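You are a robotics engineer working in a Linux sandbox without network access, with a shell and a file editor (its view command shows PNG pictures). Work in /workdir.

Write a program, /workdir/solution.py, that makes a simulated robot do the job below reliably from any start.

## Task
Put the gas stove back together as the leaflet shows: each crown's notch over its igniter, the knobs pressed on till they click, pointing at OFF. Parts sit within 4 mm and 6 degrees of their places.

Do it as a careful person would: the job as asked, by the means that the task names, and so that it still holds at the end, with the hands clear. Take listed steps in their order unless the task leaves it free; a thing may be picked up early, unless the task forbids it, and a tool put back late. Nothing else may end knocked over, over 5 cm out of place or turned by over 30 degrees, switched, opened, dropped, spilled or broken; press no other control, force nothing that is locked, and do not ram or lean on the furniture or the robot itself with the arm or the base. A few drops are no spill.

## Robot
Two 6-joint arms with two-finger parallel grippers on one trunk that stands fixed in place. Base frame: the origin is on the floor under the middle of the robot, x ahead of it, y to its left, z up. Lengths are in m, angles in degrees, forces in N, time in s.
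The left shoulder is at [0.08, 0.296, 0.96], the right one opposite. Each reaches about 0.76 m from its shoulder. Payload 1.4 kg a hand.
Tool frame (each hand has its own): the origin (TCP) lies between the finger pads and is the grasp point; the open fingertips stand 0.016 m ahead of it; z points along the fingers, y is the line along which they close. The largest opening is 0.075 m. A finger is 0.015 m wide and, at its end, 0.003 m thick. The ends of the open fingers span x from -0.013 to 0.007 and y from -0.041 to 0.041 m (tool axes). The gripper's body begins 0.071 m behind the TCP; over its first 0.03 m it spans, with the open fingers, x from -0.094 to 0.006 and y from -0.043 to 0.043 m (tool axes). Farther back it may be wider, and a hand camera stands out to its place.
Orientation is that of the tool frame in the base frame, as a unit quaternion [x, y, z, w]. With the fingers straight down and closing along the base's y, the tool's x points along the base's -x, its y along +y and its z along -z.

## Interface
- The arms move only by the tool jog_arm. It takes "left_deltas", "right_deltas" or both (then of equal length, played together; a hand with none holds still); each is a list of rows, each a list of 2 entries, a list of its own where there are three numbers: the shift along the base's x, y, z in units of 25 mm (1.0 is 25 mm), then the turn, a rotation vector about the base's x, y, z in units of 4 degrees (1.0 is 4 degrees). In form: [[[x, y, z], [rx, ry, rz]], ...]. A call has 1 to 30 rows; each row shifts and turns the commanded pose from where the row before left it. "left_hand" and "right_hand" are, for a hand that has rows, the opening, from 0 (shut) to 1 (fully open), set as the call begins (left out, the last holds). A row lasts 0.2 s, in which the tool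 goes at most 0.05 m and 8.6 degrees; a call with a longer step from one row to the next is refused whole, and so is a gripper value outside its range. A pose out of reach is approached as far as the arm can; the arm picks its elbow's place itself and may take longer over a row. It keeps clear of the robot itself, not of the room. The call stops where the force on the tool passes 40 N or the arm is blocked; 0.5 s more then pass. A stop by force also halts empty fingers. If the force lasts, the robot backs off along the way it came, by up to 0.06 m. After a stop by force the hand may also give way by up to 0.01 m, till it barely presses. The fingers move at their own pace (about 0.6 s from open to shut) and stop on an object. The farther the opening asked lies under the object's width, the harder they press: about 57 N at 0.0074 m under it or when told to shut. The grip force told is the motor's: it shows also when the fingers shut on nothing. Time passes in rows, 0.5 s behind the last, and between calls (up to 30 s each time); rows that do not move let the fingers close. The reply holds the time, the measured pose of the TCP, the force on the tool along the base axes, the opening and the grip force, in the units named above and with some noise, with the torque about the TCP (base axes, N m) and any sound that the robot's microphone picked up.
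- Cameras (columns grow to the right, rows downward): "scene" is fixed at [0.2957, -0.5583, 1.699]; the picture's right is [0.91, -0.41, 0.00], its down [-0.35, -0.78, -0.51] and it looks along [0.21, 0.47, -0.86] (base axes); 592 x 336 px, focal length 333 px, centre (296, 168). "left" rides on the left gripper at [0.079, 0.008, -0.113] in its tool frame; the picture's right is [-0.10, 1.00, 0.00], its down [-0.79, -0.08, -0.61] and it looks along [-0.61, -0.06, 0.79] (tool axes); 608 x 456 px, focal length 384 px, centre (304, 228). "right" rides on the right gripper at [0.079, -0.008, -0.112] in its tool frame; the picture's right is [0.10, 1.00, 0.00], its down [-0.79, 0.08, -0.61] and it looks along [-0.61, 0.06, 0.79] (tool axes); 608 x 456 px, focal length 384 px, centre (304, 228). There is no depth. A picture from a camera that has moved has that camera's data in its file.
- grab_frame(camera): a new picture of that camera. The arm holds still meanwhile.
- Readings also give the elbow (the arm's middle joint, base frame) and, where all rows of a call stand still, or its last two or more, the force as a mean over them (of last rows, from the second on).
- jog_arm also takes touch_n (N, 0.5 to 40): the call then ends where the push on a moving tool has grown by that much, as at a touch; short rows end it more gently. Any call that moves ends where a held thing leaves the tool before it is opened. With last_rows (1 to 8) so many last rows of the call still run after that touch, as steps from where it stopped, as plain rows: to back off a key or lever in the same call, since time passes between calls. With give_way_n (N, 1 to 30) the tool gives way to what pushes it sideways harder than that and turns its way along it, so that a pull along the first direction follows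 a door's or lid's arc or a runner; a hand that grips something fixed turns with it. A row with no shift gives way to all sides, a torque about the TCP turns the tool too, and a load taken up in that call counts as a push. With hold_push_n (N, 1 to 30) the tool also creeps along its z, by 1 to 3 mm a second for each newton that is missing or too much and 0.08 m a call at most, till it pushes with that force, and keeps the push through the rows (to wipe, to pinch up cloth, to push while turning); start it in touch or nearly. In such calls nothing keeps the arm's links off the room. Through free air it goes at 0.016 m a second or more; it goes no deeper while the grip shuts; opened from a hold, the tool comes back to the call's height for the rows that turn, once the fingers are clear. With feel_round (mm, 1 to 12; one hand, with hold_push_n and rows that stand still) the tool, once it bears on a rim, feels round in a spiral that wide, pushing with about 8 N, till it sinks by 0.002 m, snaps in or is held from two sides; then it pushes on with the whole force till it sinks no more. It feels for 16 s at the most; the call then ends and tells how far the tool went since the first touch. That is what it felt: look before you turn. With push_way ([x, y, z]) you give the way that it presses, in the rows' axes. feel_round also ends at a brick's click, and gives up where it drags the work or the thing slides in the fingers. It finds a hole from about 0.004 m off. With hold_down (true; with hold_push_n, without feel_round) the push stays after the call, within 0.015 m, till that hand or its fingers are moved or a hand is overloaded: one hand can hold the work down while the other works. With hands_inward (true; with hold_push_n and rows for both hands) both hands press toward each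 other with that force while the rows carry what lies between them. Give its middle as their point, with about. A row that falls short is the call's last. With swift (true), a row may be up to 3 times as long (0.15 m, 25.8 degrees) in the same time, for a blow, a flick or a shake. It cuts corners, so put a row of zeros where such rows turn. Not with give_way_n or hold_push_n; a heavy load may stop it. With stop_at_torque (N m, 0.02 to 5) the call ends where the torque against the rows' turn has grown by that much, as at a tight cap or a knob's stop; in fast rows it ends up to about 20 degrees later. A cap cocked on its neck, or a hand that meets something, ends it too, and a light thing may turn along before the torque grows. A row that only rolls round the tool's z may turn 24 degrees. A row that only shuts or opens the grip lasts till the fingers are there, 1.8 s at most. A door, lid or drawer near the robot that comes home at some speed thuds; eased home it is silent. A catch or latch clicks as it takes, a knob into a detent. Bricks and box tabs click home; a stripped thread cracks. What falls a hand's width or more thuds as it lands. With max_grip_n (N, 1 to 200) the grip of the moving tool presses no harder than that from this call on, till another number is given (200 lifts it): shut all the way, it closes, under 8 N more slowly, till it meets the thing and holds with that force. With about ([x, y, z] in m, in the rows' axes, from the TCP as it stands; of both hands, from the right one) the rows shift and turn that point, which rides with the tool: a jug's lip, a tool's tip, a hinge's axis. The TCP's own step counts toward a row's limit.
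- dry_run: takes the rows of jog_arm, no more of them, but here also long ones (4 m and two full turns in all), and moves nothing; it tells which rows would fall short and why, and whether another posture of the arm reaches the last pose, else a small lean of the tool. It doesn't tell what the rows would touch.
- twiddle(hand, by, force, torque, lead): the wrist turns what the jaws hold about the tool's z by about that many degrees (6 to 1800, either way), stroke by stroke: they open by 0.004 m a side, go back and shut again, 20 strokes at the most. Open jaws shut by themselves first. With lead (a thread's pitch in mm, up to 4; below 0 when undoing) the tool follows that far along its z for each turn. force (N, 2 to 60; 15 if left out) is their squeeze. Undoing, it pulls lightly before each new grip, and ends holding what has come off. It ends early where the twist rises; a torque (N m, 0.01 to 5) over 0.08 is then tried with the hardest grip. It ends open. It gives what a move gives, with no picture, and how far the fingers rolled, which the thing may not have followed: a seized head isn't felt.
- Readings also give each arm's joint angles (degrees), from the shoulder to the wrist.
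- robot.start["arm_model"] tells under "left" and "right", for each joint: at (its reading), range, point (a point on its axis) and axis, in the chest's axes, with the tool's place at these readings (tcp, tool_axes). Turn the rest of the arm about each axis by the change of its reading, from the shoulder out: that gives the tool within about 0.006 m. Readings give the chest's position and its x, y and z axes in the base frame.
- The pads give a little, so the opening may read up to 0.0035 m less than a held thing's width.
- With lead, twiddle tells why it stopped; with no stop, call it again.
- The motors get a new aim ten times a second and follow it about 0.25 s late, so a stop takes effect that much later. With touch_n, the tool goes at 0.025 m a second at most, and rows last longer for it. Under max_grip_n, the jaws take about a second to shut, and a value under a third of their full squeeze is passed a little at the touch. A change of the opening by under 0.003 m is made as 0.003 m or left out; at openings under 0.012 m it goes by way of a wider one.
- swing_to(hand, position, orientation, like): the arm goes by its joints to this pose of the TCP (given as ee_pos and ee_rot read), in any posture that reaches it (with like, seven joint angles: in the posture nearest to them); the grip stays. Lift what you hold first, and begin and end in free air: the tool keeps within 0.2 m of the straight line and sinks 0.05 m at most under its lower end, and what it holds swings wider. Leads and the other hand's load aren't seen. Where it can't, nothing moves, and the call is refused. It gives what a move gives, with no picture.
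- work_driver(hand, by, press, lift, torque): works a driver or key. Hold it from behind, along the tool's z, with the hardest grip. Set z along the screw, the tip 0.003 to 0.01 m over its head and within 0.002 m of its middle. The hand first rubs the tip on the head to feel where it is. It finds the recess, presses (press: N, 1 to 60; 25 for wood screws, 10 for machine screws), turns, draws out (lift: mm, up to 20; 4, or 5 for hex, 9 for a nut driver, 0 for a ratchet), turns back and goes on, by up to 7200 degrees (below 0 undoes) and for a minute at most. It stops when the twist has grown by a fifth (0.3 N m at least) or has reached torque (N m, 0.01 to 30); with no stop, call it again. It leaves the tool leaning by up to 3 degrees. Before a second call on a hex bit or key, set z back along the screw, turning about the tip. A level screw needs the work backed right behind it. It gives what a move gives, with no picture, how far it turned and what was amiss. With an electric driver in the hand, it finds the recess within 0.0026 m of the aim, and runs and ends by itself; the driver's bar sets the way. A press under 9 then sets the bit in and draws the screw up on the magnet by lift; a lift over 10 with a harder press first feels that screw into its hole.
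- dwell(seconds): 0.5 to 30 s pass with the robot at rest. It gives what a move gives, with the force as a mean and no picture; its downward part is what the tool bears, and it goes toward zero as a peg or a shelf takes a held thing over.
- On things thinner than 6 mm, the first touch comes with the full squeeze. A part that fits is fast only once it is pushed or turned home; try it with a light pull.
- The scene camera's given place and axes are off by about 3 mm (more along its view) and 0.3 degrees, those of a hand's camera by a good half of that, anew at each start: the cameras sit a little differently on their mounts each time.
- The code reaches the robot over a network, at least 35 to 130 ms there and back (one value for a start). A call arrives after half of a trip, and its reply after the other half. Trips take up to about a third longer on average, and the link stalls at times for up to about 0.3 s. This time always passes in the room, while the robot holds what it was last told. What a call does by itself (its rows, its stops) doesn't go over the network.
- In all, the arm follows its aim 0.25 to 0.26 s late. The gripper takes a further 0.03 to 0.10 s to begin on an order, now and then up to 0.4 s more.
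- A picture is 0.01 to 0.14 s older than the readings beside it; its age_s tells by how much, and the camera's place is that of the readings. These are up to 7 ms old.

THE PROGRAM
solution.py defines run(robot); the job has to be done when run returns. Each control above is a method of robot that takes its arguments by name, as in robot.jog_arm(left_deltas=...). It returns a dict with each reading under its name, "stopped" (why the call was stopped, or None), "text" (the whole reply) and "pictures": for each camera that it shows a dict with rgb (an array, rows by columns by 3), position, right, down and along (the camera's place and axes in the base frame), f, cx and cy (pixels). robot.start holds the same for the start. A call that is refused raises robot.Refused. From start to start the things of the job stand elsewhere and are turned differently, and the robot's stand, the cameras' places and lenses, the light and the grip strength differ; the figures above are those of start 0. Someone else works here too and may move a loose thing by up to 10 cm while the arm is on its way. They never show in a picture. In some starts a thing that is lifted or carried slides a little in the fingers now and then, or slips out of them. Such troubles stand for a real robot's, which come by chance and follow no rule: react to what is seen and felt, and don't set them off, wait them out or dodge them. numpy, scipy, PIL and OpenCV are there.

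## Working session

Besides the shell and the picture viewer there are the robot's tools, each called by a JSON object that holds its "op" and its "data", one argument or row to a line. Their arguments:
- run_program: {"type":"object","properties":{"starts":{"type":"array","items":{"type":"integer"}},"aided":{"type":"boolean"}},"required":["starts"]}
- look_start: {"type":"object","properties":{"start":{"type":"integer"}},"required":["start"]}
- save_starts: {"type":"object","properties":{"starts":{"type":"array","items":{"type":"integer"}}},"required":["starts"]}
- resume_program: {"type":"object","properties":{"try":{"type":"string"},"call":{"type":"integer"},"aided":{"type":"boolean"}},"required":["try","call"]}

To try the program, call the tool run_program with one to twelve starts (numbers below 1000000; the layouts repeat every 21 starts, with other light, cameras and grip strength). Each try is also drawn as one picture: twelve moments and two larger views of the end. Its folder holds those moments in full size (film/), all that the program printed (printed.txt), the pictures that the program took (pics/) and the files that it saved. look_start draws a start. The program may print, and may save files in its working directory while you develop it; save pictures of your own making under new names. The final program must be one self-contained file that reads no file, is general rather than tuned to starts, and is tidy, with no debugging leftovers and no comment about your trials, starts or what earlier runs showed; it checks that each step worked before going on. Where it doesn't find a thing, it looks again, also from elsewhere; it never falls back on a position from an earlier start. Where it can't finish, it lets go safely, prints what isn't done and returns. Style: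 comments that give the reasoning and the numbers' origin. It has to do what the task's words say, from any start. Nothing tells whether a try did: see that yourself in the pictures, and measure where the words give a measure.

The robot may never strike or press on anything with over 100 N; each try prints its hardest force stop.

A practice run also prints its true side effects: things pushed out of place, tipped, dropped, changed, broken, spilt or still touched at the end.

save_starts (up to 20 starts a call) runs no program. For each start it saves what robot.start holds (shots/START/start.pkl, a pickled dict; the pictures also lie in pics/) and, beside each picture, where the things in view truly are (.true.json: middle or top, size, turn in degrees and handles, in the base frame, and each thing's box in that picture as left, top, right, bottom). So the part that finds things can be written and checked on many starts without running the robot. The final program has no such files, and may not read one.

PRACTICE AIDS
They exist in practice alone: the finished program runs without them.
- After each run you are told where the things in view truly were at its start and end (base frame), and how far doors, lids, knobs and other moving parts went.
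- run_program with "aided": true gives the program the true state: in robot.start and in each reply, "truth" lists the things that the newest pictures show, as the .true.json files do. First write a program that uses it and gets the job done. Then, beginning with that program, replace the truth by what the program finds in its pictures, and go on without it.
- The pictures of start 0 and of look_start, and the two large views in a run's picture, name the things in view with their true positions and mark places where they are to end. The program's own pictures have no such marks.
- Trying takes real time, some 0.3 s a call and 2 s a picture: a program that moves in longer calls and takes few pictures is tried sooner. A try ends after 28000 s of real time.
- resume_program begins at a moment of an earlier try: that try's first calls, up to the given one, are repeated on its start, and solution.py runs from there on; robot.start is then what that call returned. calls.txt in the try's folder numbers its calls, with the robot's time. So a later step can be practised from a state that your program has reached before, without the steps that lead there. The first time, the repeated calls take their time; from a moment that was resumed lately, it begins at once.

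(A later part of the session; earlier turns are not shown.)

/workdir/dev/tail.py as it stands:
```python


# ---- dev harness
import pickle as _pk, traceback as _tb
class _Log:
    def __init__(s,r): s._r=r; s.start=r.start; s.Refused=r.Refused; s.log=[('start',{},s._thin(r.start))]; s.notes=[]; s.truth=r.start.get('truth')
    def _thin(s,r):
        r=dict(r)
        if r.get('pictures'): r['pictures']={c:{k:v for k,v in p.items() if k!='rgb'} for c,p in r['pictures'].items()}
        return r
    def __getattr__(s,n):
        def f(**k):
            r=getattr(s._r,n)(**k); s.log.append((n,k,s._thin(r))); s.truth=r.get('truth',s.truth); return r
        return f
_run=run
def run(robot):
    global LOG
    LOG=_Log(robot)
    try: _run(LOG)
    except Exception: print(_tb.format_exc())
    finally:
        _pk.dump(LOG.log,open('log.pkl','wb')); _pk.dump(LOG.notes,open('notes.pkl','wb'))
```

```bash
cd /workdir; cat src/d_arm.py src/e_world.py src/f_plan.py
```

```text
# ---------------------------------------------------------------- arms

# Link lengths and the forearm's crank (degrees), read off robot.start["arm_model"].
HIP, UPPER_ARM, FOREARM, WRIST, CRANK = 0.02, 0.264, 0.2523, 0.074, 13.8
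WRIST_TO_TCP = shift(0.0445, 0, 0.1663)
OPEN, PADS_GIVE = 75 * MM, 4 * MM
# Swivel, shoulder, elbow, pitch, side, roll: a few degrees inside what the robot will do.
LOWEST = np.array([-120, -88, 34, -83, -85, -117])
HIGHEST = np.array([120, 118, 172, 83, 85, 117])
STIFFNESS = np.array([70, 70, 70, 8.7, 8.7, 8.7])  # N m per radian, from force against command
PLAY = 7 * MM  # how far friction alone lets a command run ahead of the hand
FRICTION = 1.5  # the same as a force, in newtons


def hand_pose(position, heading, lean):
    """Fingers down, closing square to the heading, then leaning toward the heading."""
    return shift(*position) @ turn(Z, heading) @ turn(Y, 180 - np.asarray(lean))


class Arm:
    # The gap between read and true pose: an offset for each joint (degrees), a share of its
    # travel, sag of shoulder and elbow, and a twist of the tool. These are their spreads.
    ERROR_SPREAD = np.r_[0.7, 0.7, 0.7, 3, 3, 3, [0.01] * 6, 1.5, 1.5, spread(2.5, 0.3)]

    def __init__(self, robot, name):
        self.robot, self.name = robot, name
        self.side = 1 if name == "left" else -1
        start = robot.start
        self.base = np.array(start["chest position"]) + [*start["arm_model"][name]["point"][0][:2], 0]
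        self.clicks, self.load = 0, None
        self.held = self.source = None  # the load's pose in the hand; the hand's pose when it took it
        self.note(start)
        self.given_mount = self.mount = inv(self.reading) @ camera_pose(start["pictures"][name])
        self.errors = np.zeros(len(self.ERROR_SPREAD))
        self.mount_share = 0.6

    def note(self, reply):
        self.reply = reply
        self.reading = pose(Rotation.from_quat(reply[self.name + "_ee_rot"]), reply[self.name + "_ee_pos"])
        self.gap, self.force = reply[self.name + "_finger_gap"], np.array(reply[self.name + "_force"])
        self.clicks += any(word in str(reply.get("heard")) for word in ("snap", "click"))

    def forward(self, q):
        q = np.moveaxis(q, -1, 0)
        return (shift(*self.base) @ turn(Z, q[0]) @ shift(HIP) @ turn(Y, q[1]) @ shift(z=UPPER_ARM)
                @ turn(Y, q[2] - CRANK) @ shift(z=FOREARM) @ turn(Y, q[3] + CRANK) @ shift(z=WRIST)
                @ turn(X, q[4]) @ turn(Z, q[5]) @ WRIST_TO_TCP)

    def joints(self, T):
        """Joint angles for a pose, elbow up; out of reach gives a straight elbow."""
        wrist = (T @ inv(WRIST_TO_TCP))[..., :3, 3] - self.base
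        swivel = np.degrees(np.arctan2(wrist[..., Y], wrist[..., X]))
        R = turn(Z, -swivel) @ T
        pitch = np.arctan2(R[..., 0, 2], -R[..., 2, 2])
        out = np.hypot(wrist[..., X], wrist[..., Y]) - HIP - WRIST * np.sin(pitch)
        up = wrist[..., Z] + WRIST * np.cos(pitch)
        cosine = (out ** 2 + up ** 2 - UPPER_ARM ** 2 - FOREARM ** 2) / (2 * UPPER_ARM * FOREARM)
        bend = np.arccos(np.clip(cosine, -1, 1))
        lift = np.arctan2(FOREARM * np.sin(bend), UPPER_ARM + FOREARM * np.cos(bend))
        shoulder = np.degrees(np.arctan2(out, up) - lift)
        elbow = np.degrees(bend) + CRANK
        return np.stack([swivel, shoulder, elbow, 180 - np.degrees(pitch) - shoulder - elbow,
                         np.degrees(np.arcsin(np.clip(-R[..., 1, 2], -1, 1))),
                         np.degrees(np.arctan2(R[..., 1, 0], R[..., 1, 1]))], -1)

    def true(self, reading, errors=None):
        """Where the hand truly is when it reads so."""
        e = self.errors if errors is None else errors
        q = self.joints(reading)
        fixed = q + e[:6] + e[6:12] * (q - [0, 45, 85, 20, 0, 0])
        lever = FOREARM * np.sin(np.radians(q[..., 1] + q[..., 2] - CRANK))
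        fixed[..., 1] += e[12] * (lever + UPPER_ARM * np.sin(np.radians(q[..., 1])) - 0.4)
        fixed[..., 2] += e[13] * (lever - 0.2)
        return self.forward(fixed) @ inv(self.forward(q)) @ reading @ from_twist(e[14:])

    def reading_for(self, T):
        """What must be read for the hand to be truly at T."""
        reading = T
        for _ in range(4):
            reading = reading @ inv(self.true(reading)) @ T
        return reading

    @property
    def pose(self):
        return self.true(self.reading)

    def spare(self, reading):
        """Degrees to the nearest joint limit; below 0 it is out of reach."""
        q = self.joints(reading)
        return np.minimum(q - LOWEST, HIGHEST - q).min(-1)

    def slack(self, T):
        """The same for the true pose T."""
        return self.spare(self.reading_for(T))

    def azimuth(self, point):
        return np.degrees(np.arctan2(point[Y] - self.base[Y], point[X] - self.base[X]))

    def raised(self, T, height):
        """The pose T lifted to that height, and drawn in toward the shoulder as far as that takes."""
        inward = unit(self.base[:2] - T[:2, 3]) * np.arange(0, 0.2, 0.005)[:, None]
        tried = shift(*inward.T, max(0, height - T[Z, 3])) @ T
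        return tried[np.minimum(self.slack(tried), min(2, self.slack(T))).argmax()]

    def leg(self, here, there, straight, pace=1.0):
        """Readings from one true pose to another, along a line or by the joints, easing in and out."""
        here, there = self.reading_for(here), self.reading_for(there)
        step = to_twist(inv(here) @ there)
        first, last = self.joints(here), self.joints(there)

        def path(count):
            shares = (1 - np.cos(np.linspace(0, np.pi, count + 1))) / 2
            if straight:
                return np.array([here @ from_twist(share * step) for share in shares])
            poses = self.forward(first + shares[:, None] * (last - first))
            return self.levelled(poses, shares) if self.load else poses

        # A row may go 50 mm and 8.6 degrees; pace 1 stays a fifth under that.
        fine = path(20)
        rates = to_twist(inv(fine[:-1]) @ fine[1:])
        need = 20 * max(norm(rates[:, :3], axis=1).max() / 0.04, np.degrees(norm(rates[:, 3:], axis=1).max()) / 7)
        return path(int(np.ceil(need / pace)) + 1)

    def levelled(self, poses, shares):
        """The same way without the tilt of up to 35 degrees, from which a part could land upside down."""
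        up, level_poses = poses[:, Z, :3], poses.copy()
        axes = np.cross(unit(up[0] + shares[:, None] * (up[-1] - up[0])), up)
        level_poses[:, :3, :3] = poses[:, :3, :3] @ Rotation.from_rotvec(axes).as_matrix()
        return level_poses if self.spare(level_poses).min() >= min(1, self.spare(poses).min()) else poses

    def glide(self, here, there):
        """Readings from one to another close by, in rows of at most 12 mm or 3 degrees."""
        step = to_twist(inv(here) @ there)
        return [here @ from_twist(share * step) for share in np.linspace(0, 1, 3 + int(norm(step / spread(12, 3))))]

    def play(self, path, opening=None, rest=1, **options):
        """Shifts and turns the command as from each of these readings to the next."""
        path = np.array(path)
        if self.load and self.reply["stopped"] and len(path) > 1:
            # A stop takes back the command's lead, without which a loaded hand sags by up to 60 mm.
            behind = inv(self.winding((0, 0, self.load.kind.weight + FRICTION))) @ path[0]
            path = np.vstack([self.glide(behind, path[0]), path[1:]])
        rows = np.zeros((len(path) - 1 + rest, 2, 3))
        if len(path) > 1:
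            turns = Rotation.from_matrix(path[1:, :3, :3] @ path[:-1, :3, :3].transpose(0, 2, 1))
            rows[:len(turns), 0] = np.diff(path[:, :3, 3], axis=0) / 0.025
            rows[:len(turns), 1] = turns.as_rotvec(degrees=True) / 4
        if opening is not None:
            options[self.name + "_hand"] = float(np.clip(opening / OPEN, 0, 1))
        for first in range(0, len(rows), 30):
            self.note(self.robot.jog_arm(**{self.name + "_deltas": rows[first:first + 30].tolist()}, **options))
            if self.load:
                self.load.T = self.pose @ self.held
                if self.gap < self.load.kind.width - PADS_GIVE:
                    self.load = None
                    raise Upset("slipped out")
            if self.reply["stopped"] or any("out of reach" in key for key in self.reply):
                return False
        return True

    def go(self, T, straight=True, pace=1.0, **options):
        return self.play(self.leg(self.pose, T, straight, pace), **options)

    def set_fingers(self, opening):
        return self.play([self.reading], opening, rest=4)

    def winding(self, force):
        """The change of command that makes the soft joints exert that much more force (base axes).

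        A command that merely lay lower would also push outward, by three quarters as much.
        """
        q = self.joints(self.reading)
        levers = (self.forward(q + np.degrees(1e-4) * np.eye(6)) - self.forward(q))[:, :3, 3] / 1e-4
        return self.forward(q + np.degrees(levers @ force / STIFFNESS)) @ inv(self.forward(q))

    def exert(self, force, rest=0):
        return self.play(self.glide(self.reading, self.winding(force) @ self.reading), rest=rest)

    def rise(self, height):
        return self.go(shift(z=height) @ self.pose, pace=0.3)

    def lower(self, T, force=1.0):
        """Comes down on the true pose T, or on what is in the way; returns how far above T it ends.

        The steps shrink, as friction would swallow one that goes back up, and each corrects
        sideways. Where the hand stays behind, it pushes with up to that force, then eases off.
        """
        aim = command = self.reading
        lead = polishes = 0
        for _ in range(40):
            here = self.pose
            above = here[Z, 3] - T[Z, 3]
            miss = to_twist(inv(here) @ shift(z=above) @ T)
            # The hand gives some 5 mm for a newton.
            push = max(0, lead - PLAY) / ((self.winding((0, 0, 1)) @ here)[Z, 3] - here[Z, 3])
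            aim = shift(z=self.reading[Z, 3] - aim[Z, 3]) @ aim
            if push > force:
                break
            if above > 0.7 * MM:
                step = np.clip(max(0.4 * above, 0.3 * lead), 1.2 * MM, 12 * MM)
            elif norm(miss[:3]) > 0.7 * MM and polishes < 4 and not push:
                step, polishes = 0, polishes + 1
            else:
                break
            if not push:
                aim = aim @ from_twist(0.7 * miss)  # the whole miss would swing to and fro
            previous, command = command, self.winding((0, 0, -push)) @ shift(z=-min(lead, PLAY) - step) @ aim
            if not self.play(self.glide(previous, command), rest=2):
                return self.pose[Z, 3] - T[Z, 3]
            lead += step - (here[Z, 3] - self.pose[Z, 3])
        if push:
            self.play(self.glide(command, aim), rest=2)
        return self.pose[Z, 3] - T[Z, 3]

    def press(self, newtons):
        """Pushes straight down by the robot's own force control, and stays so."""
        return self.play([self.reading], rest=20, hold_push_n=newtons, push_way=[0, 0, -1])

    def relax(self):
        """Takes back a push, so that the hand stays put when it opens; by stages, so as never to pull."""
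        self.press(1)
        for _ in range(3):
            self.exert(0.6 * self.force, rest=3)

    def look(self):
        return View(self.robot.grab_frame(camera=self.name)["pictures"][self.name], self)

    def check_mount(self, view):
        """Corrects the camera's place on the hand by where the open fingers show in its picture."""
        view.unmask(fingers_too=True)
        fit = Fit(view, Fingers(view.gap), inv(self.given_mount), spread(1.7, 0.2), (16, 10, 6, 3, 2))
        if fit.share > self.mount_share:
            self.mount, self.mount_share = inv(fit.T), fit.share
        view.unmask()


# ---------------------------------------------------------------- the stove as a calibration target

class Sighting:
    """The stove's pose in a hand's camera, and how much it says about the hand's pose."""

    def __init__(self, view, fit):
        self.arm, self.reading, self.T = view.arm, view.reading, fit.T
        carry = adjoint(self.arm.mount @ fit.T)
        # Beyond the picture's own doubt, the arm's model leaves about 0.6 mm and 0.15 degrees.
        doubt = carry @ inv(fit.info + np.diag(spread(50, 10) ** -2)) @ carry.T + np.diag(spread(0.6, 0.15) ** 2)
        self.whiten = inv(np.linalg.cholesky(doubt))


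def calibrate(arms, sightings, stove):
    """Fits the arms' errors and the level stove's pose to all sightings; returns that pose."""
    count = len(Arm.ERROR_SPREAD)
    groups = []
    for k, arm in enumerate(arms):
        own = [s for s in sightings if s.arm is arm]
        if own:
            groups.append((arm, slice(4 + k * count, 4 + (k + 1) * count), np.array([s.reading for s in own]),
                           inv(arm.mount @ np.array([s.T for s in own])), np.array([s.whiten for s in own])))

    def residuals(x):
        terms = [x[4:]]
        for arm, part, readings, hands, whiten in groups:
            miss = to_twist(inv(arm.true(readings, x[part] * Arm.ERROR_SPREAD)) @ level(*x[:4]) @ hands)
            miss = (whiten @ miss[..., None])[..., 0]
            # A sighting that is far out counts the less for it.
            terms.append((miss / (1 + (miss ** 2).sum(1, keepdims=True) / 25) ** 0.25).ravel())
        return np.concatenate(terms)

    guess = np.concatenate([stove[:3, 3], [yaw_of(stove)]] + [arm.errors / Arm.ERROR_SPREAD for arm in arms])
    x = least_squares(residuals, guess, x_scale="jac", ftol=1e-4, max_nfev=15).x
    for arm, part, *_ in groups:
        arm.errors = x[part] * Arm.ERROR_SPREAD
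    return level(*x[:4])


def search_stove(view, yaws):
    """Tries the stove at many places in front of the robot; returns the best fit or None."""
    slider, back = Slider(view, 60), inv(view.camera)
    tried = [slider.best(STOVE, back @ level(x, y, z, yaw), (-3, 3))
             for x in (0.5, 0.57, 0.64, 0.71) for y in (-0.2, -0.07, 0.06, 0.19) for z in (0.77, 0.82) for yaw in yaws]
    tried.sort(key=lambda entry: -entry[0])
    fits = [Fit(view, STOVE, T, spread(40, 8), (16, 12, 8, 5, 3, 2)) for _, T in tried[:12]]
    best = max(fits, key=lambda fit: fit.share ** 2 * fit.seen)
    return best if best.share > 0.6 and best.seen > 150 else None


# ---------------------------------------------------------------- planning

LEANS = np.array([0, 10, 20, 25, 30, 35, 40, 45, 50, 55, 60])  # far places are reached only with leaning fingers
HOVER = 25 * MM  # over a grip; the fingertips then pass 10 mm over any part
WRISTWARD = -15 * MM  # along the tool's z, where the fingertips end and the rest of the hand begins
REGRIP = 6  # what setting a part down on the way counts for, against the terms of effort()
LAST_RESORT = 25  # the same for a grip that is askew, and turns the part into line as it shuts

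# approach is the hand's pose on the part before the fingers shut, grip the one after it.
Move = namedtuple("Move", "cost arm opening approach grip target final")


class Part:
    """A part and its pose; merit says how well it was seen, clarity how well its mark was."""

    def __init__(self, kind, T, merit=1.0, clarity=np.inf):
        self.kind, self.T, self.merit, self.clarity = kind, T, merit, clarity

    @property
    def turn_known(self):
        return self.kind.mark is None or self.clarity > 0.4

    def apart(self, other):
        return norm(self.T[:2, 3] - other.T[:2, 3])


def hand_points(arm, gap):
    """Points all over the underside of a hand (tool axes): fingers, body, camera and its bar."""
    def along(outline):
        return np.vstack([np.linspace(a, b, 2 + int(norm(b - a) / (8 * MM)))[1:]
                          for a, b in zip(outline, np.roll(outline, 1, 0))])

    finger = along(FINGER + [0, gap / 2, 0])
    body = along(np.array([(7, 45, -70), (7, -45, -70), (-94, -45, -70), (-94, 45, -70)]) * MM)[::2]
    camera = apply(arm.mount, [np.array([x, y, z]) * MM for x in (-18, -6, 6, 18)
                               for y, z in ((-18, 3), (-18, -11), (-18, -25), (0, 3))])
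    return np.vstack([finger, finger * [1, -1, 1], body, camera, np.linspace((0, 0, -0.11), arm.mount[:3, 3], 6)])


def part_points(kind):
    """Points on the underside of a part."""
    if kind is SUPPORT:
        return np.vstack([line((*a, 0), (*b, 0), 12, 0, -0.08)
                          for a, b in rectangle(*[-kind.outer, kind.outer] * 2)])[:, :3]
    return np.vstack([ring(*s[:4], 16, 0)[:, :3] for s in kind.bodies if len(s) == 5])


class Room:
    """How high things stand, cell by cell: the trunk, the stove, the leaflet behind it, the parts."""
    CELL, ORIGIN, SHAPE = 2 * MM, np.array([0, -0.9]), (900, 550)
    MARGINS = np.array([2, 4, 8, 14]) * MM
    TRUNK, LEAFLET = solids((-200, 130, -340, 340, 0, 1000)), solids((-230, 230, 130, 350, 0, 300))

    def __init__(self, stove, parts):
        # Fingertips go near the table on purpose, so it counts as 10 mm lower than it is.
        self.table = stove[Z, 3] - STOVE.height
        height = np.full(self.SHAPE, self.table - 10 * MM, np.float32)
        things = [(self.TRUNK, np.eye(4)),
                  (STOVE.body + STOVE.cups + STOVE.igniters + STOVE.spindles + self.LEAFLET, stove)]
        hulls = [apply(T, corners(s)) for bodies, T in things + [(p.kind.bodies, p.T) for p in parts] for s in bodies]
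        for hull in sorted(hulls, key=lambda hull: hull[:, Z].max()):
            cv2.fillConvexPoly(height, cv2.convexHull(self.cells(hull)), float(hull[:, Z].max()))
        widths = 2 * (self.MARGINS / self.CELL).round().astype(int) + 1
        self.layers = [cv2.dilate(height, cv2.getStructuringElement(cv2.MORPH_ELLIPSE, (w, w))) for w in widths]

    def cells(self, points):
        cells = ((points[..., :2] - self.ORIGIN) / self.CELL).round()
        return np.clip(cells, 0, np.array(self.SHAPE[::-1]) - 1).astype(np.int32)

    def clearance(self, poses, points):
        """How far the points, riding with each pose, stay from everything; 14 mm at the most."""
        placed = points @ np.swapaxes(poses[..., :3, :3], -1, -2) + poses[..., None, :3, 3]
        cells = self.cells(placed)
        return np.max([np.minimum(margin, (placed[..., Z] - layer[cells[..., 1], cells[..., 0]]).min(-1))
                       for margin, layer in zip(self.MARGINS, self.layers)], 0)


def route(arm, room, there, points, pace):
    """The lowest way up, across and down to a pose that keeps the points clear of the room."""
    here, tried = arm.pose, []
    wanted = min(room.clearance(np.array([here, there]), points).min(), 12 * MM)
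    # It ends going down by 12 mm or more, which takes up the joints' friction for the steps after it.
    for height in min(here[Z, 3], there[Z, 3]) + np.arange(12, 250, 15) * MM:
        up, over = arm.raised(here, height), arm.raised(there, height)
        legs = [(here, up, True), (up, over, False), (over, there, True)]
        rising, across, falling = (room.clearance(arm.true(arm.leg(*leg, 0.15)), points).min() for leg in legs)
        tried.append((min(rising - wanted, falling - wanted, across - 12 * MM), legs))
        if tried[-1][0] > -0.1 * MM:
            break
    legs = max(tried, key=lambda entry: round(entry[0], 4))[1]
    return np.vstack([arm.leg(*leg, pace)[min(k, 1):] for k, leg in enumerate(legs)])


def vantage(arm, room, point, distance, aside=0, least_lean=-5):
    """The steepest free pose in reach that shows the point in the clear, 24 degrees off the fingers' line."""
    looking = hand_pose(point, arm.azimuth(point) + aside, np.arange(least_lean, 60, 5))
    for away in distance + np.array([0, 30, 60]) * MM:
        tried = looking @ shift(away * 0.407 - 0.079, 0, 0.1125 - away * 0.914)
        good = (arm.slack(tried) > 2) & (room.clearance(tried, hand_points(arm, OPEN)) > 10 * MM)
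        if good.any():
            return tried[good.argmax()]
    return None


def opening_for(kind, askew=0):
    """9 mm of room on each side, also at the ends of the 40 mm of a bar that pass between the fingers."""
    return min(OPEN, kind.width + 18 * MM + 40 * MM * np.sin(np.radians(abs(askew))))


def grips_of(kind, askew=0):
    """The hand's poses on a part, for every 10 degrees of heading and every lean.

    A leaning fingertip's lowest corner lies 6.5 mm beside the TCP and 16 mm ahead of it.
    """
    way, lean = np.meshgrid(np.arange(0, 360, 10), LEANS, indexing="ij")
    return (turn(Z, way) @ shift(-kind.tip[0], 0, kind.tip[1]) @ turn(Z, askew) @ turn(Y, 180 - lean)
            @ shift(-6.5 * MM * np.minimum(1, lean / 25), 0, -16 * MM))


def effort(arm, room, hands, points):
    """How awkward these poses are: near joint limits or other things, leaning, or rolled far.

    With the elbow nearly straight, every small move throws the hand about by some millimetres.
    Swung in by more than 40 degrees, an arm is far from where it was calibrated.
    """
    slack = np.minimum(arm.slack(hands), arm.slack(shift(z=HOVER + 10 * MM) @ hands))
    clear = room.clearance(hands, points)
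    over_table = hands[..., Z, :3] @ points.T + hands[..., Z, 3:] - room.table
    free = (clear > 3 * MM) & (over_table > np.where(points[:, Z] < WRISTWARD, 10 * MM, 2 * MM)).all(-1)
    swivel, *_, roll = np.moveaxis(arm.joints(hands), -1, 0)
    cost = (18 / np.maximum(slack, 1) + 15 * MM / np.maximum(clear, MM) + LEANS / 25 + (roll / 90) ** 2
            + np.maximum(0, -arm.side * swivel - 40) / 4)
    return np.where((slack > 1) & free, cost, np.inf)


def plan(arms, room, part, goal, spots):
    """The best next move of a part toward its goal.

    Where no one grip serves both ends, the part is set down at one of the spots, turned as
    suits the next grip, which may be the other arm's. So is a part whose mark does not show
    as it lies, to be seen upright and in other light.
    """
    kind = part.kind
    ways = np.array(kind.ways) // 10
    spots = [spot for spot in spots if room.clearance(spot, np.vstack(
        [ring(0, 0, share * kind.radius, 0, 40, 0)[:, :3] for share in (0.3, 0.7, 1)])) > 7 * MM]
    skews = (0, 15, -15, 30, -30, 45, -45) if kind in (SUPPORT, KNOB) else (0,)

    def rate(arm, T, askew=0, ways=slice(None)):
        points = hand_points(arm, opening_for(kind, askew))
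        if T[Z, 3] > goal[Z, 3] - STOVE.height / 2:
            # Round a seat there is room for the fingertips, though less than elsewhere is asked for.
            points = points[points[:, Z] < WRISTWARD]
        return effort(arm, room, T @ grips_of(kind, askew)[ways], points) + (LAST_RESORT + abs(askew) / 5) * bool(askew)

    here = np.array([[rate(arm, part.T, askew, ways) for arm in arms] for askew in skews])
    there = np.array([[rate(arm, T) for arm in arms] for T in [goal] + spots])
    # Axes: place, the part's turn there, arm, way, lean.
    there = there[:, :, (np.arange(36)[:, None] + ways) % 36].transpose(0, 2, 1, 3, 4)
    there[0, ..., LEANS > 50] = np.inf  # the camera would see the stove edge on
    left_over = np.full(there.shape[:2] + (1, 1, 1), np.inf)
    left_over[0, ::kind.period // 10] = 0
    for _ in range(2):
        onward = (there + left_over).min((0, 1))
        left_over[1:] = REGRIP + (there[1:] + onward).min((2, 3, 4), keepdims=True)
    total = here.min(0) + there + left_over
    if not part.turn_known:
        total[0] = np.inf
    place, turns, arm, way, lean = np.unravel_index(total.argmin(), total.shape)
    askew = skews[here[:, arm, way, lean].argmin()]
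    approach, grip = (grips_of(kind, degrees)[ways[way], lean] for degrees in (askew, 0))
    target = ([goal] + spots)[place] @ turn(Z, 10 * turns)
    return Move(total.min(), arms[arm], opening_for(kind, askew), approach, grip, target, place == 0)
```

```bash
cd /workdir; cat src/g_job.py
```

```text
# ---------------------------------------------------------------- the job

def upright(T, height):
    return level(*T[:2, 3], height, yaw_of(T))


class Job:
    # Views of the stove for calibration: a point on it (x toward the arm's own side, y), the
    # hand's heading beside the arm's, the least lean and the distance. They use every joint.
    CALIBRATION = [((0.05, -0.03), 0, 20, 0.33), ((0.1, -0.04), 45, 10, 0.27), ((0.1, -0.04), -45, 10, 0.27),
                   ((0, -0.02), 0, 42, 0.24), ((0.135, -0.05), 0, 15, 0.2), ((0.17, -0.07), 90, 0, 0.25)]
    # Points on the table whose pictures cover all that one arm can reach round the stove.
    SURVEY = [(0.07, -0.2), (0.27, -0.2), (0.46, -0.13), (0.34, -0.03), (0.37, 0.1)]
    # Where the tries at a seat aim, outward from the shoulder and sideways. The seats have 1 to 2 mm
    # of play and the hand jitters by about 1 mm, so the same aim is worth a second try. It lies short,
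    # as a part that lands on the brim slides outward under the push, and so falls in.
    NUDGES = np.array([(-1.2, 0), (-1.2, 0), (-2.4, 0), (-1.2, 1.2), (-1.2, -1.2), (0, 0), (-1.2, 0)]) * MM

    def __init__(self, robot):
        self.arms = [Arm(robot, "right"), Arm(robot, "left")]
        self.stove, self.loose, self.seated, self.spots = None, [], {}, []
        self.parked, self.missed = [], []

    @property
    def table(self):
        return self.stove[Z, 3] - STOVE.height

    def room(self, without=None):
        return Room(self.stove, [part for part in self.loose + list(self.seated.values()) if part is not without])

    def seat(self, kind, column):
        """Where a part belongs; a cap follows its crown, which has some play in the burner."""
        seat = self.stove @ shift(STOVE.columns[column], *kind.seat)
        if kind in CAPS:
            seat[:2, 3] = self.seated[CROWNS[column], column].T[:2, 3]
        return seat

    # ------------------------------------------------------------ moving

    def steer(self, arm, T, opening=None):
        """Takes a hand, and the part it holds, to T by a free way; returns whether it got there."""
        points = hand_points(arm, max(arm.gap, opening or 0))
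        if arm.load:
            points = np.vstack([points, apply(arm.held, part_points(arm.load.kind))])
        for _ in range(3):
            arm.play(route(arm, self.room(arm.load), T, points, 0.6 if arm.load else 1), opening)
            if arm.reply["stopped"]:
                arm.rise(30 * MM)
            elif norm(arm.pose[:3, 3] - T[:3, 3]) < 30 * MM:  # sag and friction leave up to 25 mm
                return True
        return False

    def park(self, arm):
        if arm not in self.parked:
            aside = hand_pose((0.26, 0.45 * arm.side, 0.98), 30 * arm.side, 0)
            if self.stove is None:
                arm.go(aside, straight=False)
            else:
                self.steer(arm, aside)
            self.parked.append(arm)

    def travel(self, arm, T, opening=None):
        """Like steer, but the other arm gets out of the way first."""
        other = self.arms[arm is self.arms[0]]
        self.park(other)
        self.parked = [other]
        return self.steer(arm, T, opening)

    def hover(self, arm, T, opening=None):
        if not self.travel(arm, T, opening):
            raise Upset("is behind something that stops the arm")

    def look_at(self, point, distance, aside=0, least_lean=-5, arms=None):
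        """A picture of the point by the arm that sees it best, or None if neither can get there."""
        room = self.room()
        poses = [(arm, vantage(arm, room, point, distance, -arm.side * aside, least_lean)) for arm in arms or self.arms]
        poses = [(arm, T) for arm, T in poses if T is not None]
        if not poses:
            return None
        arm, T = min(poses, key=lambda pair: norm(point - pair[0].base) + 0.1 * (pair[0] in self.parked))
        self.travel(arm, T, OPEN)
        return arm.look()

    # ------------------------------------------------------------ seeing

    def find_stove(self):
        """Finds the stove from above, then calibrates both arms on it."""
        for tries, (y, heading, lean) in enumerate([(-0.16, 12, 25), (0.16, -12, 25), (-0.2, 35, 20), (0.2, -35, 20)]):
            arm, other = self.arms[tries % 2], self.arms[1 - tries % 2]
            self.park(other)
            self.parked = [other]
            arm.go(hand_pose((0.4, y, 0.99), heading, lean), straight=False)
            view = arm.look()
            arm.check_mount(view)
            # It faces the robot, give or take 15 degrees.
            fit = search_stove(view, (-104, -97, -90, -83, -76))
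            if fit:
                break
        else:
            raise GiveUp("the stove was not found")
        sightings = [Sighting(view, fit)]
        self.stove = calibrate(self.arms, sightings, view.camera @ fit.T)
        for arm in (arm, other):
            for (x, y), aside, lean, distance in self.CALIBRATION:
                view = self.look_at(apply(self.stove, (-arm.side * x, y, 0)), distance, aside, lean, [arm])
                if view:
                    arm.check_mount(view)
                    fit = self.fit_stove_widely(view)
                    if fit.share > 0.6:
                        sightings.append(Sighting(view, fit))
                        self.stove = calibrate(self.arms, sightings, self.stove)
            if sum(s.arm is arm for s in sightings) < 2:
                raise GiveUp(f"the {arm.name} hand's camera does not show the stove")
            self.survey([arm])

    def fit_stove_widely(self, view):
        """The stove's fit where the hand may be up to 9 degrees off what it reads."""
        T = inv(view.camera) @ self.stove
        fits = [Fit(view, STOVE, T, spread(4, 1), (10, 5, 3, 2)),
                Fit(view, STOVE, Slider(view, 60).best(STOVE, T, (-6, -3, 0, 3, 6))[1], spread(20, 5), (10, 5, 3, 2))]
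        return max(fits, key=lambda fit: fit.share)

    def correction(self, view, load, last=np.eye(4)):
        """The motion from the calibrated stove to the one in this picture; the last one if it shows too little."""
        back, hand = inv(view.camera), view.arm.true(view.reading)
        view.cover_parts([*self.seated.values(), load])
        fits = [Fit(view, STOVE, back @ self.stove, spread(2, 0.5), reaches, back @ start, inv(hand) @ self.stove)
                for start in (self.stove, last @ self.stove) for reaches in ((8, 4, 2.5, 2), (18, 12, 8, 4, 2.5, 2))]
        view.unmask()
        fit = max(fits, key=lambda fit: fit.share)
        return view.camera @ fit.T @ inv(self.stove) if fit.share > 0.45 and fit.share * fit.seen > 10 else last

    def follow_stove(self):
        """Looks whether the stove has been moved; if so, what sits on it has gone along."""
        view = self.look_at(self.stove[:3, 3], 0.33)
        if view is None:
            return
        view.cover_parts(self.seated.values())
        if Fit(view, STOVE, inv(view.camera) @ self.stove, spread(3, 1)).share < 0.45:
            view.unmask()
            fit = search_stove(view, yaw_of(self.stove) + np.arange(-21, 22, 7))
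            if fit:
                old, self.stove = self.stove, upright(view.camera @ fit.T, self.stove[Z, 3])
                for part in self.seated.values():
                    part.T = self.stove @ inv(old) @ part.T

    def survey(self, arms, aside=0, wider=1.0, sought=None):
        for arm in arms:
            for x, y in self.SURVEY:
                point = apply(self.stove, (-arm.side * x * wider, y * wider, -STOVE.height))
                view = self.look_at(point, 0.35, aside, arms=[arm])
                if view:
                    self.notice(view, sought)

    def notice(self, view, sought=None):
        """Searches a picture for parts on the table, brings the list of loose parts up to date and returns those seen.

        For a kind that is sought in vain so far, even a poor match is kept for a closer look.
        """
        back, found = inv(view.camera), []
        view.cover_solids(STOVE.body + Room.LEAFLET, back @ self.stove)
        overhead = Overhead(view, self.table)
        for kind in KINDS:
            known = [upright(part.T, self.table) for part in self.loose if part.kind is kind]
            for T in overhead.candidates(kind) + known:
                fit = fit_standing(view, kind, T)
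                # A part fits with about 0.8, or 0.6 for a far knob, whose clear mark makes up for it;
                # wood grain, shadows and other sizes stay under 0.65.
                if fit.share + 0.1 * min(fit.clarity, 1.2) > (0.52 if kind is sought else 0.69) and fit.in_view > 0.7:
                    merit = fit.share * fit.in_view - 0.5 * norm(fit.T[:3, 3])
                    found.append(Part(kind, upright(view.camera @ fit.T, self.table), merit, fit.clarity))
        for old in self.loose:
            T = back @ old.T
            pixels = view.project(apply(T, part_points(old.kind)))
            plain = T[Z, 3] > 0.1 and norm(T[:3, 3]) < 0.4 and view.clear(pixels).all()
            if plain and not any(old.apart(new) < 15 * MM for new in found):
                old.merit = 0  # moved, or just in glare: it stays an obstacle until it shows up elsewhere
        view.unmask()
        kept = []
        for part in sorted(found + self.loose, key=lambda part: -part.merit - 0.1 * (part in found)):
            same = [other for other in kept if other.apart(part) < 0.6 * (other.kind.radius + part.kind.radius)]
            if not same:
                kept.append(part)
            elif same[0].kind is part.kind and same[0].clarity < min(part.clarity, 0.4):
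                same[0].T, same[0].clarity = level(*same[0].T[:3, 3], yaw_of(part.T)), part.clarity
        self.loose = [part for k, part in enumerate(kept)
                      if part.merit or sum(other.kind is part.kind for other in kept[:k]) < self.wanting(part.kind)]
        return [part for part in self.loose
                if any(new.kind is part.kind and new.apart(part) < 15 * MM for new in found)]

    def wanting(self, kind):
        return (3 if kind in (SUPPORT, KNOB) else 1) - sum(part.kind is kind for part in self.seated.values())

    def inspect(self, part):
        """Looks at a part on the table from nearby, from several sides if need be; returns it as seen, or None."""
        best = None
        for aside, distance in ((0, 0.22), (50, 0.22), (-50, 0.22), (0, 0.33)):
            view = self.look_at(part.T[:3, 3], distance, aside)
            seen = [new for new in self.notice(view) if new.kind is part.kind] if view else []
            if seen:
                part = best = min(seen, key=part.apart)
                if part.turn_known:
                    break
        return best

    def find_fallen(self, part):
        """Looks for a part under where it was last, be it aslant or on the stove; returns it or None.

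        Seen face on, a tilt and its mirror image look alike, so two views have to agree.
        """
        kind, sightings = part.kind, []
        places = [level(*part.T[:2, 3], z, yaw_of(part.T)) for z in (self.table, self.stove[Z, 3])]
        point = np.mean(places, 0)[:3, 3]
        part.merit = part.clarity = 0
        for aside, farther in ((0, 0), (40, 0), (-40, 0), (20, 0.08), (-20, 0.08)):
            view = self.look_at(point, 0.19 + kind.radius + farther, aside)
            if view is None:
                continue
            # Others of its kind would be taken for it, and a black cap swallows a support's outline.
            view.cover_parts(other for other in self.loose + list(self.seated.values())
                             if other is not part and other.merit and (other.kind is kind or kind is SUPPORT))
            fit = fit_fallen(view, kind, self.stove, places + Overhead(view, self.table).candidates(kind),
                             [part.T] + [s.T for s in sightings])
            T = view.camera @ fit.T
            if fit.share < 0.55 or not -8 * MM < T[Z, 3] - self.table < 110 * MM:
                continue
            sightings.append(Part(kind, T, fit.share, fit.clarity))
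            agreeing = [s for s in sightings if norm(s.T[:3, 3] - T[:3, 3]) < 8 * MM and tilt_of(inv(T) @ s.T) < 10]
            if len(agreeing) > 1:
                best = max(agreeing, key=lambda s: s.merit + min(s.clarity, 0.4))
                part.T, part.merit, part.clarity = best.T, best.merit / 2, best.clarity
                if tilt_of(T) < 7 and T[Z, 3] < self.table + 10 * MM:
                    part.T = upright(part.T, self.table)
                self.loose = [other for other in self.loose if other is not part] + [part]
                return part
        return None

    def plan(self, part, goal):
        """Parts may be set down in front of the stove, just far enough for a support, or wherever one has stood."""
        ahead = STOVE.half_depth + SUPPORT.radius + 13 * MM
        row = [self.stove @ shift(x, -ahead) for x in np.arange(-0.35, 0.36, 0.05)]
        spots = [level(*T[:2, 3], self.table, yaw_of(self.stove)) for T in row + self.spots + [part.T]]
        return plan(self.arms, self.room(part), part, goal, spots)

    def choose(self, kind, goal):
        """The loose part of this kind that is easiest to bring to the goal, freshly seen."""
        for aside, wider in ((0, 1), (40, 1.15), (-40, 0.9), (None, None)):
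            known = [part for part in self.loose if part.kind is kind]
            for old in sorted(known, key=lambda part: (not part.merit, self.plan(part, goal).cost)):
                part = self.inspect(old) or self.find_fallen(old)
                if part:
                    return part
            if aside is not None:
                self.survey(sorted(self.arms, key=lambda arm: arm in self.parked), aside, wider, kind)
        raise GiveUp(f"no {kind.name} was found")

    def refit(self, view, part, sigma, guesses=(), axes=np.eye(4), least=0):
        """Updates a part's pose from a close picture, if it is about there or at one of the guesses.

        Returns the fit's share, or 0 if it does not show so.
        """
        kind, slider, fits = part.kind, Slider(view, 30), []
        for k, T in enumerate(inv(view.camera) @ T for T in (part.T, *guesses)):
            # Its shadow below and the glare on its top run alongside its outline, so try other heights too.
            starts = [slider.best(kind, T)[1], *T @ shift(z=sigma[Z] * (np.zeros(1) if k else np.arange(-2, 3)))]
            fits += [Fit(view, kind, T, sigma, (6, 4, 2.5, 2), start, axes) for start in starts]
        fit = max(fits, key=lambda fit: fit.share)
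        # Against the light, glare and shadow can swallow over half of a cap's outline.
        if fit.share <= max(least, 0.36 if kind in CAPS else 0.42):
            return 0
        # Seen from under 25 degrees, a gleam on a knob's ridge looks like its pointer.
        if kind in CROWNS or kind is KNOB and unit(inv(fit.T)[:3, 3])[Z] > 0.42:
            degrees, clarity = find_mark(view, kind, fit.T)
            if clarity > 0.3 and abs(wrap(degrees)) > 20:
                return 0
        part.T = view.camera @ fit.T
        return fit.share

    def check(self, part, column):
        """Looks at a part that was let go on the stove; if it sits right, counts it as seated and returns True."""
        kind, seat, misses = part.kind, self.seat(part.kind, column), []
        for aside in (0, 35, -35):
            view = self.look_at(seat[:3, 3], max(0.17, 0.13 + 1.5 * kind.radius), aside)
            if view is None:
                continue
            fix = self.correction(view, part)
            if kind is SUPPORT:
                stove = inv(view.camera) @ fix @ self.stove
                view.cover_parts(self.seated.values(), 3)
                view.cover_solids(STOVE.brims(column, inv(stove)[:3, 3]), stove, 3)
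            seen = Part(kind, fix @ part.T)
            lowered = fix @ level(*part.T[:2, 3], seat[Z, 3], yaw_of(part.T))
            if not self.refit(view, seen, spread(2, (2, 2, 4)), [lowered]):
                continue
            part.T = inv(fix) @ seen.T
            off = inv(seat) @ part.T
            # One camera tells distance worst, so a miss along its line of sight counts less.
            sight = unit((inv(seat) @ view.camera)[:3, 3])
            turned = 0 if kind in CAPS else wrap(yaw_of(off), kind.period)
            misses.append(np.r_[off[:3, 3] - 0.4 * (off[:3, 3] @ sight) * sight, np.degrees(off[:2, Z]), turned])
            miss = np.mean(misses, 0)
            # The task allows 4 mm and 6 degrees; the rest is kept for the error of this measure, and
            # for what a cap may turn its crown. A support with one side on the well's brim is tilted
            # by 2.5 degrees. For a knob, the click has told that it is home; only its turn is in question.
            mm, tilt, degrees = {SUPPORT: (3, 1.8, 4), KNOB: (7, 6, 4)}.get(kind, (3, 3.5, 3))
            if norm(miss[:3]) < mm * MM and norm(miss[3:5]) < tilt and abs(miss[5]) < degrees:
                self.loose = [other for other in self.loose if other is not part]
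                self.seated[kind, column] = part
                return True
        return False

    # ------------------------------------------------------------ handling

    def pick(self, part, move):
        """Grips a part and lifts it clear."""
        arm, kind = move.arm, part.kind
        self.hover(arm, shift(z=HOVER) @ part.T @ move.approach, move.opening)
        # If it was missed here before and then found here again, it is only hard to see from this side.
        if not (self.refit(arm.look(), part, spread((3.5, 3.5, 3), (0.5, 0.5, 3)))
                or any(part.apart(missed) < 8 * MM for missed in self.missed)):
            self.missed.append(Part(kind, part.T))
            raise Upset("is not where it was")
        arm.lower(shift(z=2 * MM) @ part.T @ move.approach)
        self.refit(arm.look(), part, spread(1, (0.5, 0.5, 1.5)))
        if not -max(4 * MM, kind.tip[1] / 3) < arm.lower(part.T @ move.approach) < 2 * MM:
            raise Upset("could not be reached")
        part.T = part.T @ move.approach @ inv(move.grip)
        arm.source, arm.held = arm.pose, inv(arm.pose) @ part.T
        arm.held[Y, 3] = 0  # the fingers centre it
        arm.set_fingers(0)
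        part.merit /= 4  # any new sighting will be worth more
        if not -PADS_GIVE < arm.gap - kind.width < 2.5 * MM:
            raise Upset("was not gripped")
        arm.load = part
        self.spots.append(part.T)
        # Taking up its weight first keeps the hand from dragging it as it rises.
        if arm.exert((0, 0, kind.weight)):
            arm.rise(HOVER + 5 * MM)
        self.sight_load(arm)

    def let_go(self, arm, kind):
        """Sheds the weight, opens and rises. A cap is just let fall: pushed down, it would turn its crown."""
        load, arm.load = arm.load, None
        if load and kind not in CAPS:
            arm.exert((0, 0, -kind.weight))
        arm.set_fingers(max(arm.gap, opening_for(kind)))
        arm.rise(HOVER + 12 * MM)

    def sight_load(self, arm):
        """Takes a picture and finds the part in the hand, where it may have slid or swung."""
        part, view = arm.load, arm.look()
        share = self.refit(view, part, spread((1, 0.7, 1), (1.5, 3, 1.5)), axes=arm.held)
        if share < 0.6:
            swung = [arm.pose @ turn(Y, degrees) @ arm.held for degrees in (-30, -20, -10, 10, 20, 30)]
            self.refit(view, part, spread((4, 0.7, 4), (1.5, 6, 1.5)), swung, arm.held, max(share, 0.3) + 0.08)
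        arm.held = inv(arm.pose) @ part.T
        return view

    def set_down(self, arm, spot):
        """Sets the load on the table, to be taken anew."""
        part = arm.load
        self.hover(arm, shift(z=HOVER) @ spot @ inv(arm.held))
        self.sight_load(arm)
        # The table's height is known to a few millimetres, so go on till it bears the part.
        arm.lower(shift(z=-12 * MM) @ spot @ inv(arm.held))
        self.let_go(arm, part.kind)
        part.T = upright(part.T, self.table)

    def put_back(self, arm, kind):
        """Frees the hand; a part that it still holds goes back to where it was taken."""
        try:
            if arm.load:
                self.travel(arm, shift(z=HOVER) @ arm.source)
                arm.lower(shift(z=-12 * MM) @ arm.source)
        except Upset as reason:
            print(f"The {kind.name} {reason}.")
        self.let_go(arm, kind)

    def insert(self, arm, seat):
        """Brings the load over its seat, aims by the picture, lowers it in and lets go.

        Returns False if a knob has not clicked.
        """
        part, kind, clicks, fix = arm.load, arm.load.kind, arm.clicks, np.eye(4)
        outward = turn(Z, arm.azimuth(seat[:3, 3]))
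        # Parts go down till the seat bears them, but a cap stops just short of its crown.
        bottom = shift(z=1.5 * MM if kind in CAPS else -5 * MM)
        for nudge in self.NUDGES:
            if arm.slack(seat @ inv(arm.held)) < 0:
                raise Upset("has slid too far in the hand")
            nudge = shift(*apply(outward, (*nudge, 0)))
            self.hover(arm, shift(z=kind.entry + 18 * MM) @ seat @ inv(arm.held))
            for height in (9 * MM, 4 * MM):
                fix = self.correction(self.sight_load(arm), part, fix)
                goal = nudge @ fix @ seat @ inv(arm.held)
                if arm.lower(shift(z=kind.entry + height) @ goal) > 8 * MM:
                    raise Upset("meets something over its seat")
            arm.lower(bottom @ goal, force=5 if kind is KNOB else 2)
            # This low the part hides most of the stove, so only the part is sighted anew.
            self.sight_load(arm)
            if (inv(fix) @ part.T)[Z, 3] - seat[Z, 3] < 0.7 * kind.entry:
                break
        else:
            raise Upset("does not go in")
        if kind is KNOB:
            # A push fit takes 5 to 25 N.
            for newtons in (14, 20, 25, 30):
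                if arm.clicks == clicks:
                    arm.press(newtons)
            if arm.force[Z] > 4:
                arm.relax()
        self.let_go(arm, kind)
        part.T = inv(fix) @ part.T
        return kind is not KNOB or arm.clicks > clicks

    def mount(self, kind, column):
        """Brings a part of this kind to its seat, and starts over with it where that goes wrong."""
        part = None
        for _ in range(10):
            seat = self.seat(kind, column)
            part = part or self.choose(kind, seat)
            move = self.plan(part, seat)
            if not np.isfinite(move.cost):
                raise GiveUp(f"the {kind.name} is out of reach")
            try:
                self.pick(part, move)
                if not move.final:
                    self.set_down(move.arm, move.target)
                    part = self.inspect(part) or self.find_fallen(part)
                    continue
                if self.insert(move.arm, move.target) and self.check(part, column):
                    return
                print(f"The {kind.name} does not sit right.")
            except Upset as reason:
                print(f"The {kind.name} {reason}.")
                self.put_back(move.arm, kind)
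            self.follow_stove()
            part = self.find_fallen(part)
            # It may lie right after all, though a knob will not have clicked by itself.
            if part and kind is not KNOB and norm(part.T[:3, 3] - seat[:3, 3]) < 6 * MM and self.check(part, column):
                return
        raise GiveUp(f"the {kind.name} could not be put in place")

    def secure(self, kind, column):
        """Looks again at a part that others were carried past, and mounts it anew if it was knocked aside."""
        part = self.seated.pop((kind, column))
        self.loose.append(part)
        if not self.check(part, column):
            print(f"The {kind.name} has left its place.")
            self.mount(kind, column)

    def withdraw(self):
        """Frees both hands and draws them back, some 0.3 m clear of the stove."""
        for arm in self.arms:
            if arm.load:
                self.put_back(arm, arm.load.kind)
        if self.stove is not None:
            for arm in sorted(self.arms, key=lambda arm: arm in self.parked):
                self.steer(arm, hand_pose((0.31, 0.25 * arm.side, 1.06), -38 * arm.side, 20))


def run(robot):
    job = Job(robot)
    steps = CROWNS, CAPS, [SUPPORT] * 3, [KNOB] * 3  # the leaflet's order
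    try:
        job.find_stove()
        for kinds in steps:
            # The middle comes last, as either arm can serve it.
            for column in (0, 2, 1):
                job.mount(kinds[column], column)
            if KNOB not in kinds:  # knobs hold fast
                for column in (0, 2):
                    job.secure(kinds[column], column)
        print("The stove is put together.")
    except (GiveUp, robot.Refused) as reason:
        missing = [f"{kinds[column].name} ({place})"
                   for kinds in steps for column, place in enumerate(("left", "middle", "right"))
                   if (kinds[column], column) not in job.seated]
        print(f"Stopped: {reason}. Not put on: {', '.join(missing)}.")
    job.withdraw()
```

```bash
cd /workdir; cat dev/build.py; python3 dev/build.py final; wc -l solution.py; python3 -c "import ast;ast.parse(open('solution.py').read())"; python3 -m pyflakes solution.py 2>/dev/null; cp solution.py dev/final_2.py; grep -n -i "truth\|trace\|debug" solution.py | head
```

```text
import sys,glob
src=''.join(open(f).read() for f in sorted(glob.glob('/workdir/src/[a-y]_*.py')))
mode=sys.argv[1] if len(sys.argv)>1 else 'dev'
if mode=='final': out=src.rstrip()+'\n'
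else: out=src+''.join(open(f).read() for f in sys.argv[2:])+open('/workdir/dev/tail.py').read()
compile(out,'s','exec'); open('/workdir/solution.py','w').write(out); print(len(out.splitlines()),'lines')
1657 lines
1657 solution.py
463:    def trace(self, T, edges):
545:            pixels, normals = view.trace(self.T, edges)
591:            pixels, normals = view.trace(rolled, edges)
```

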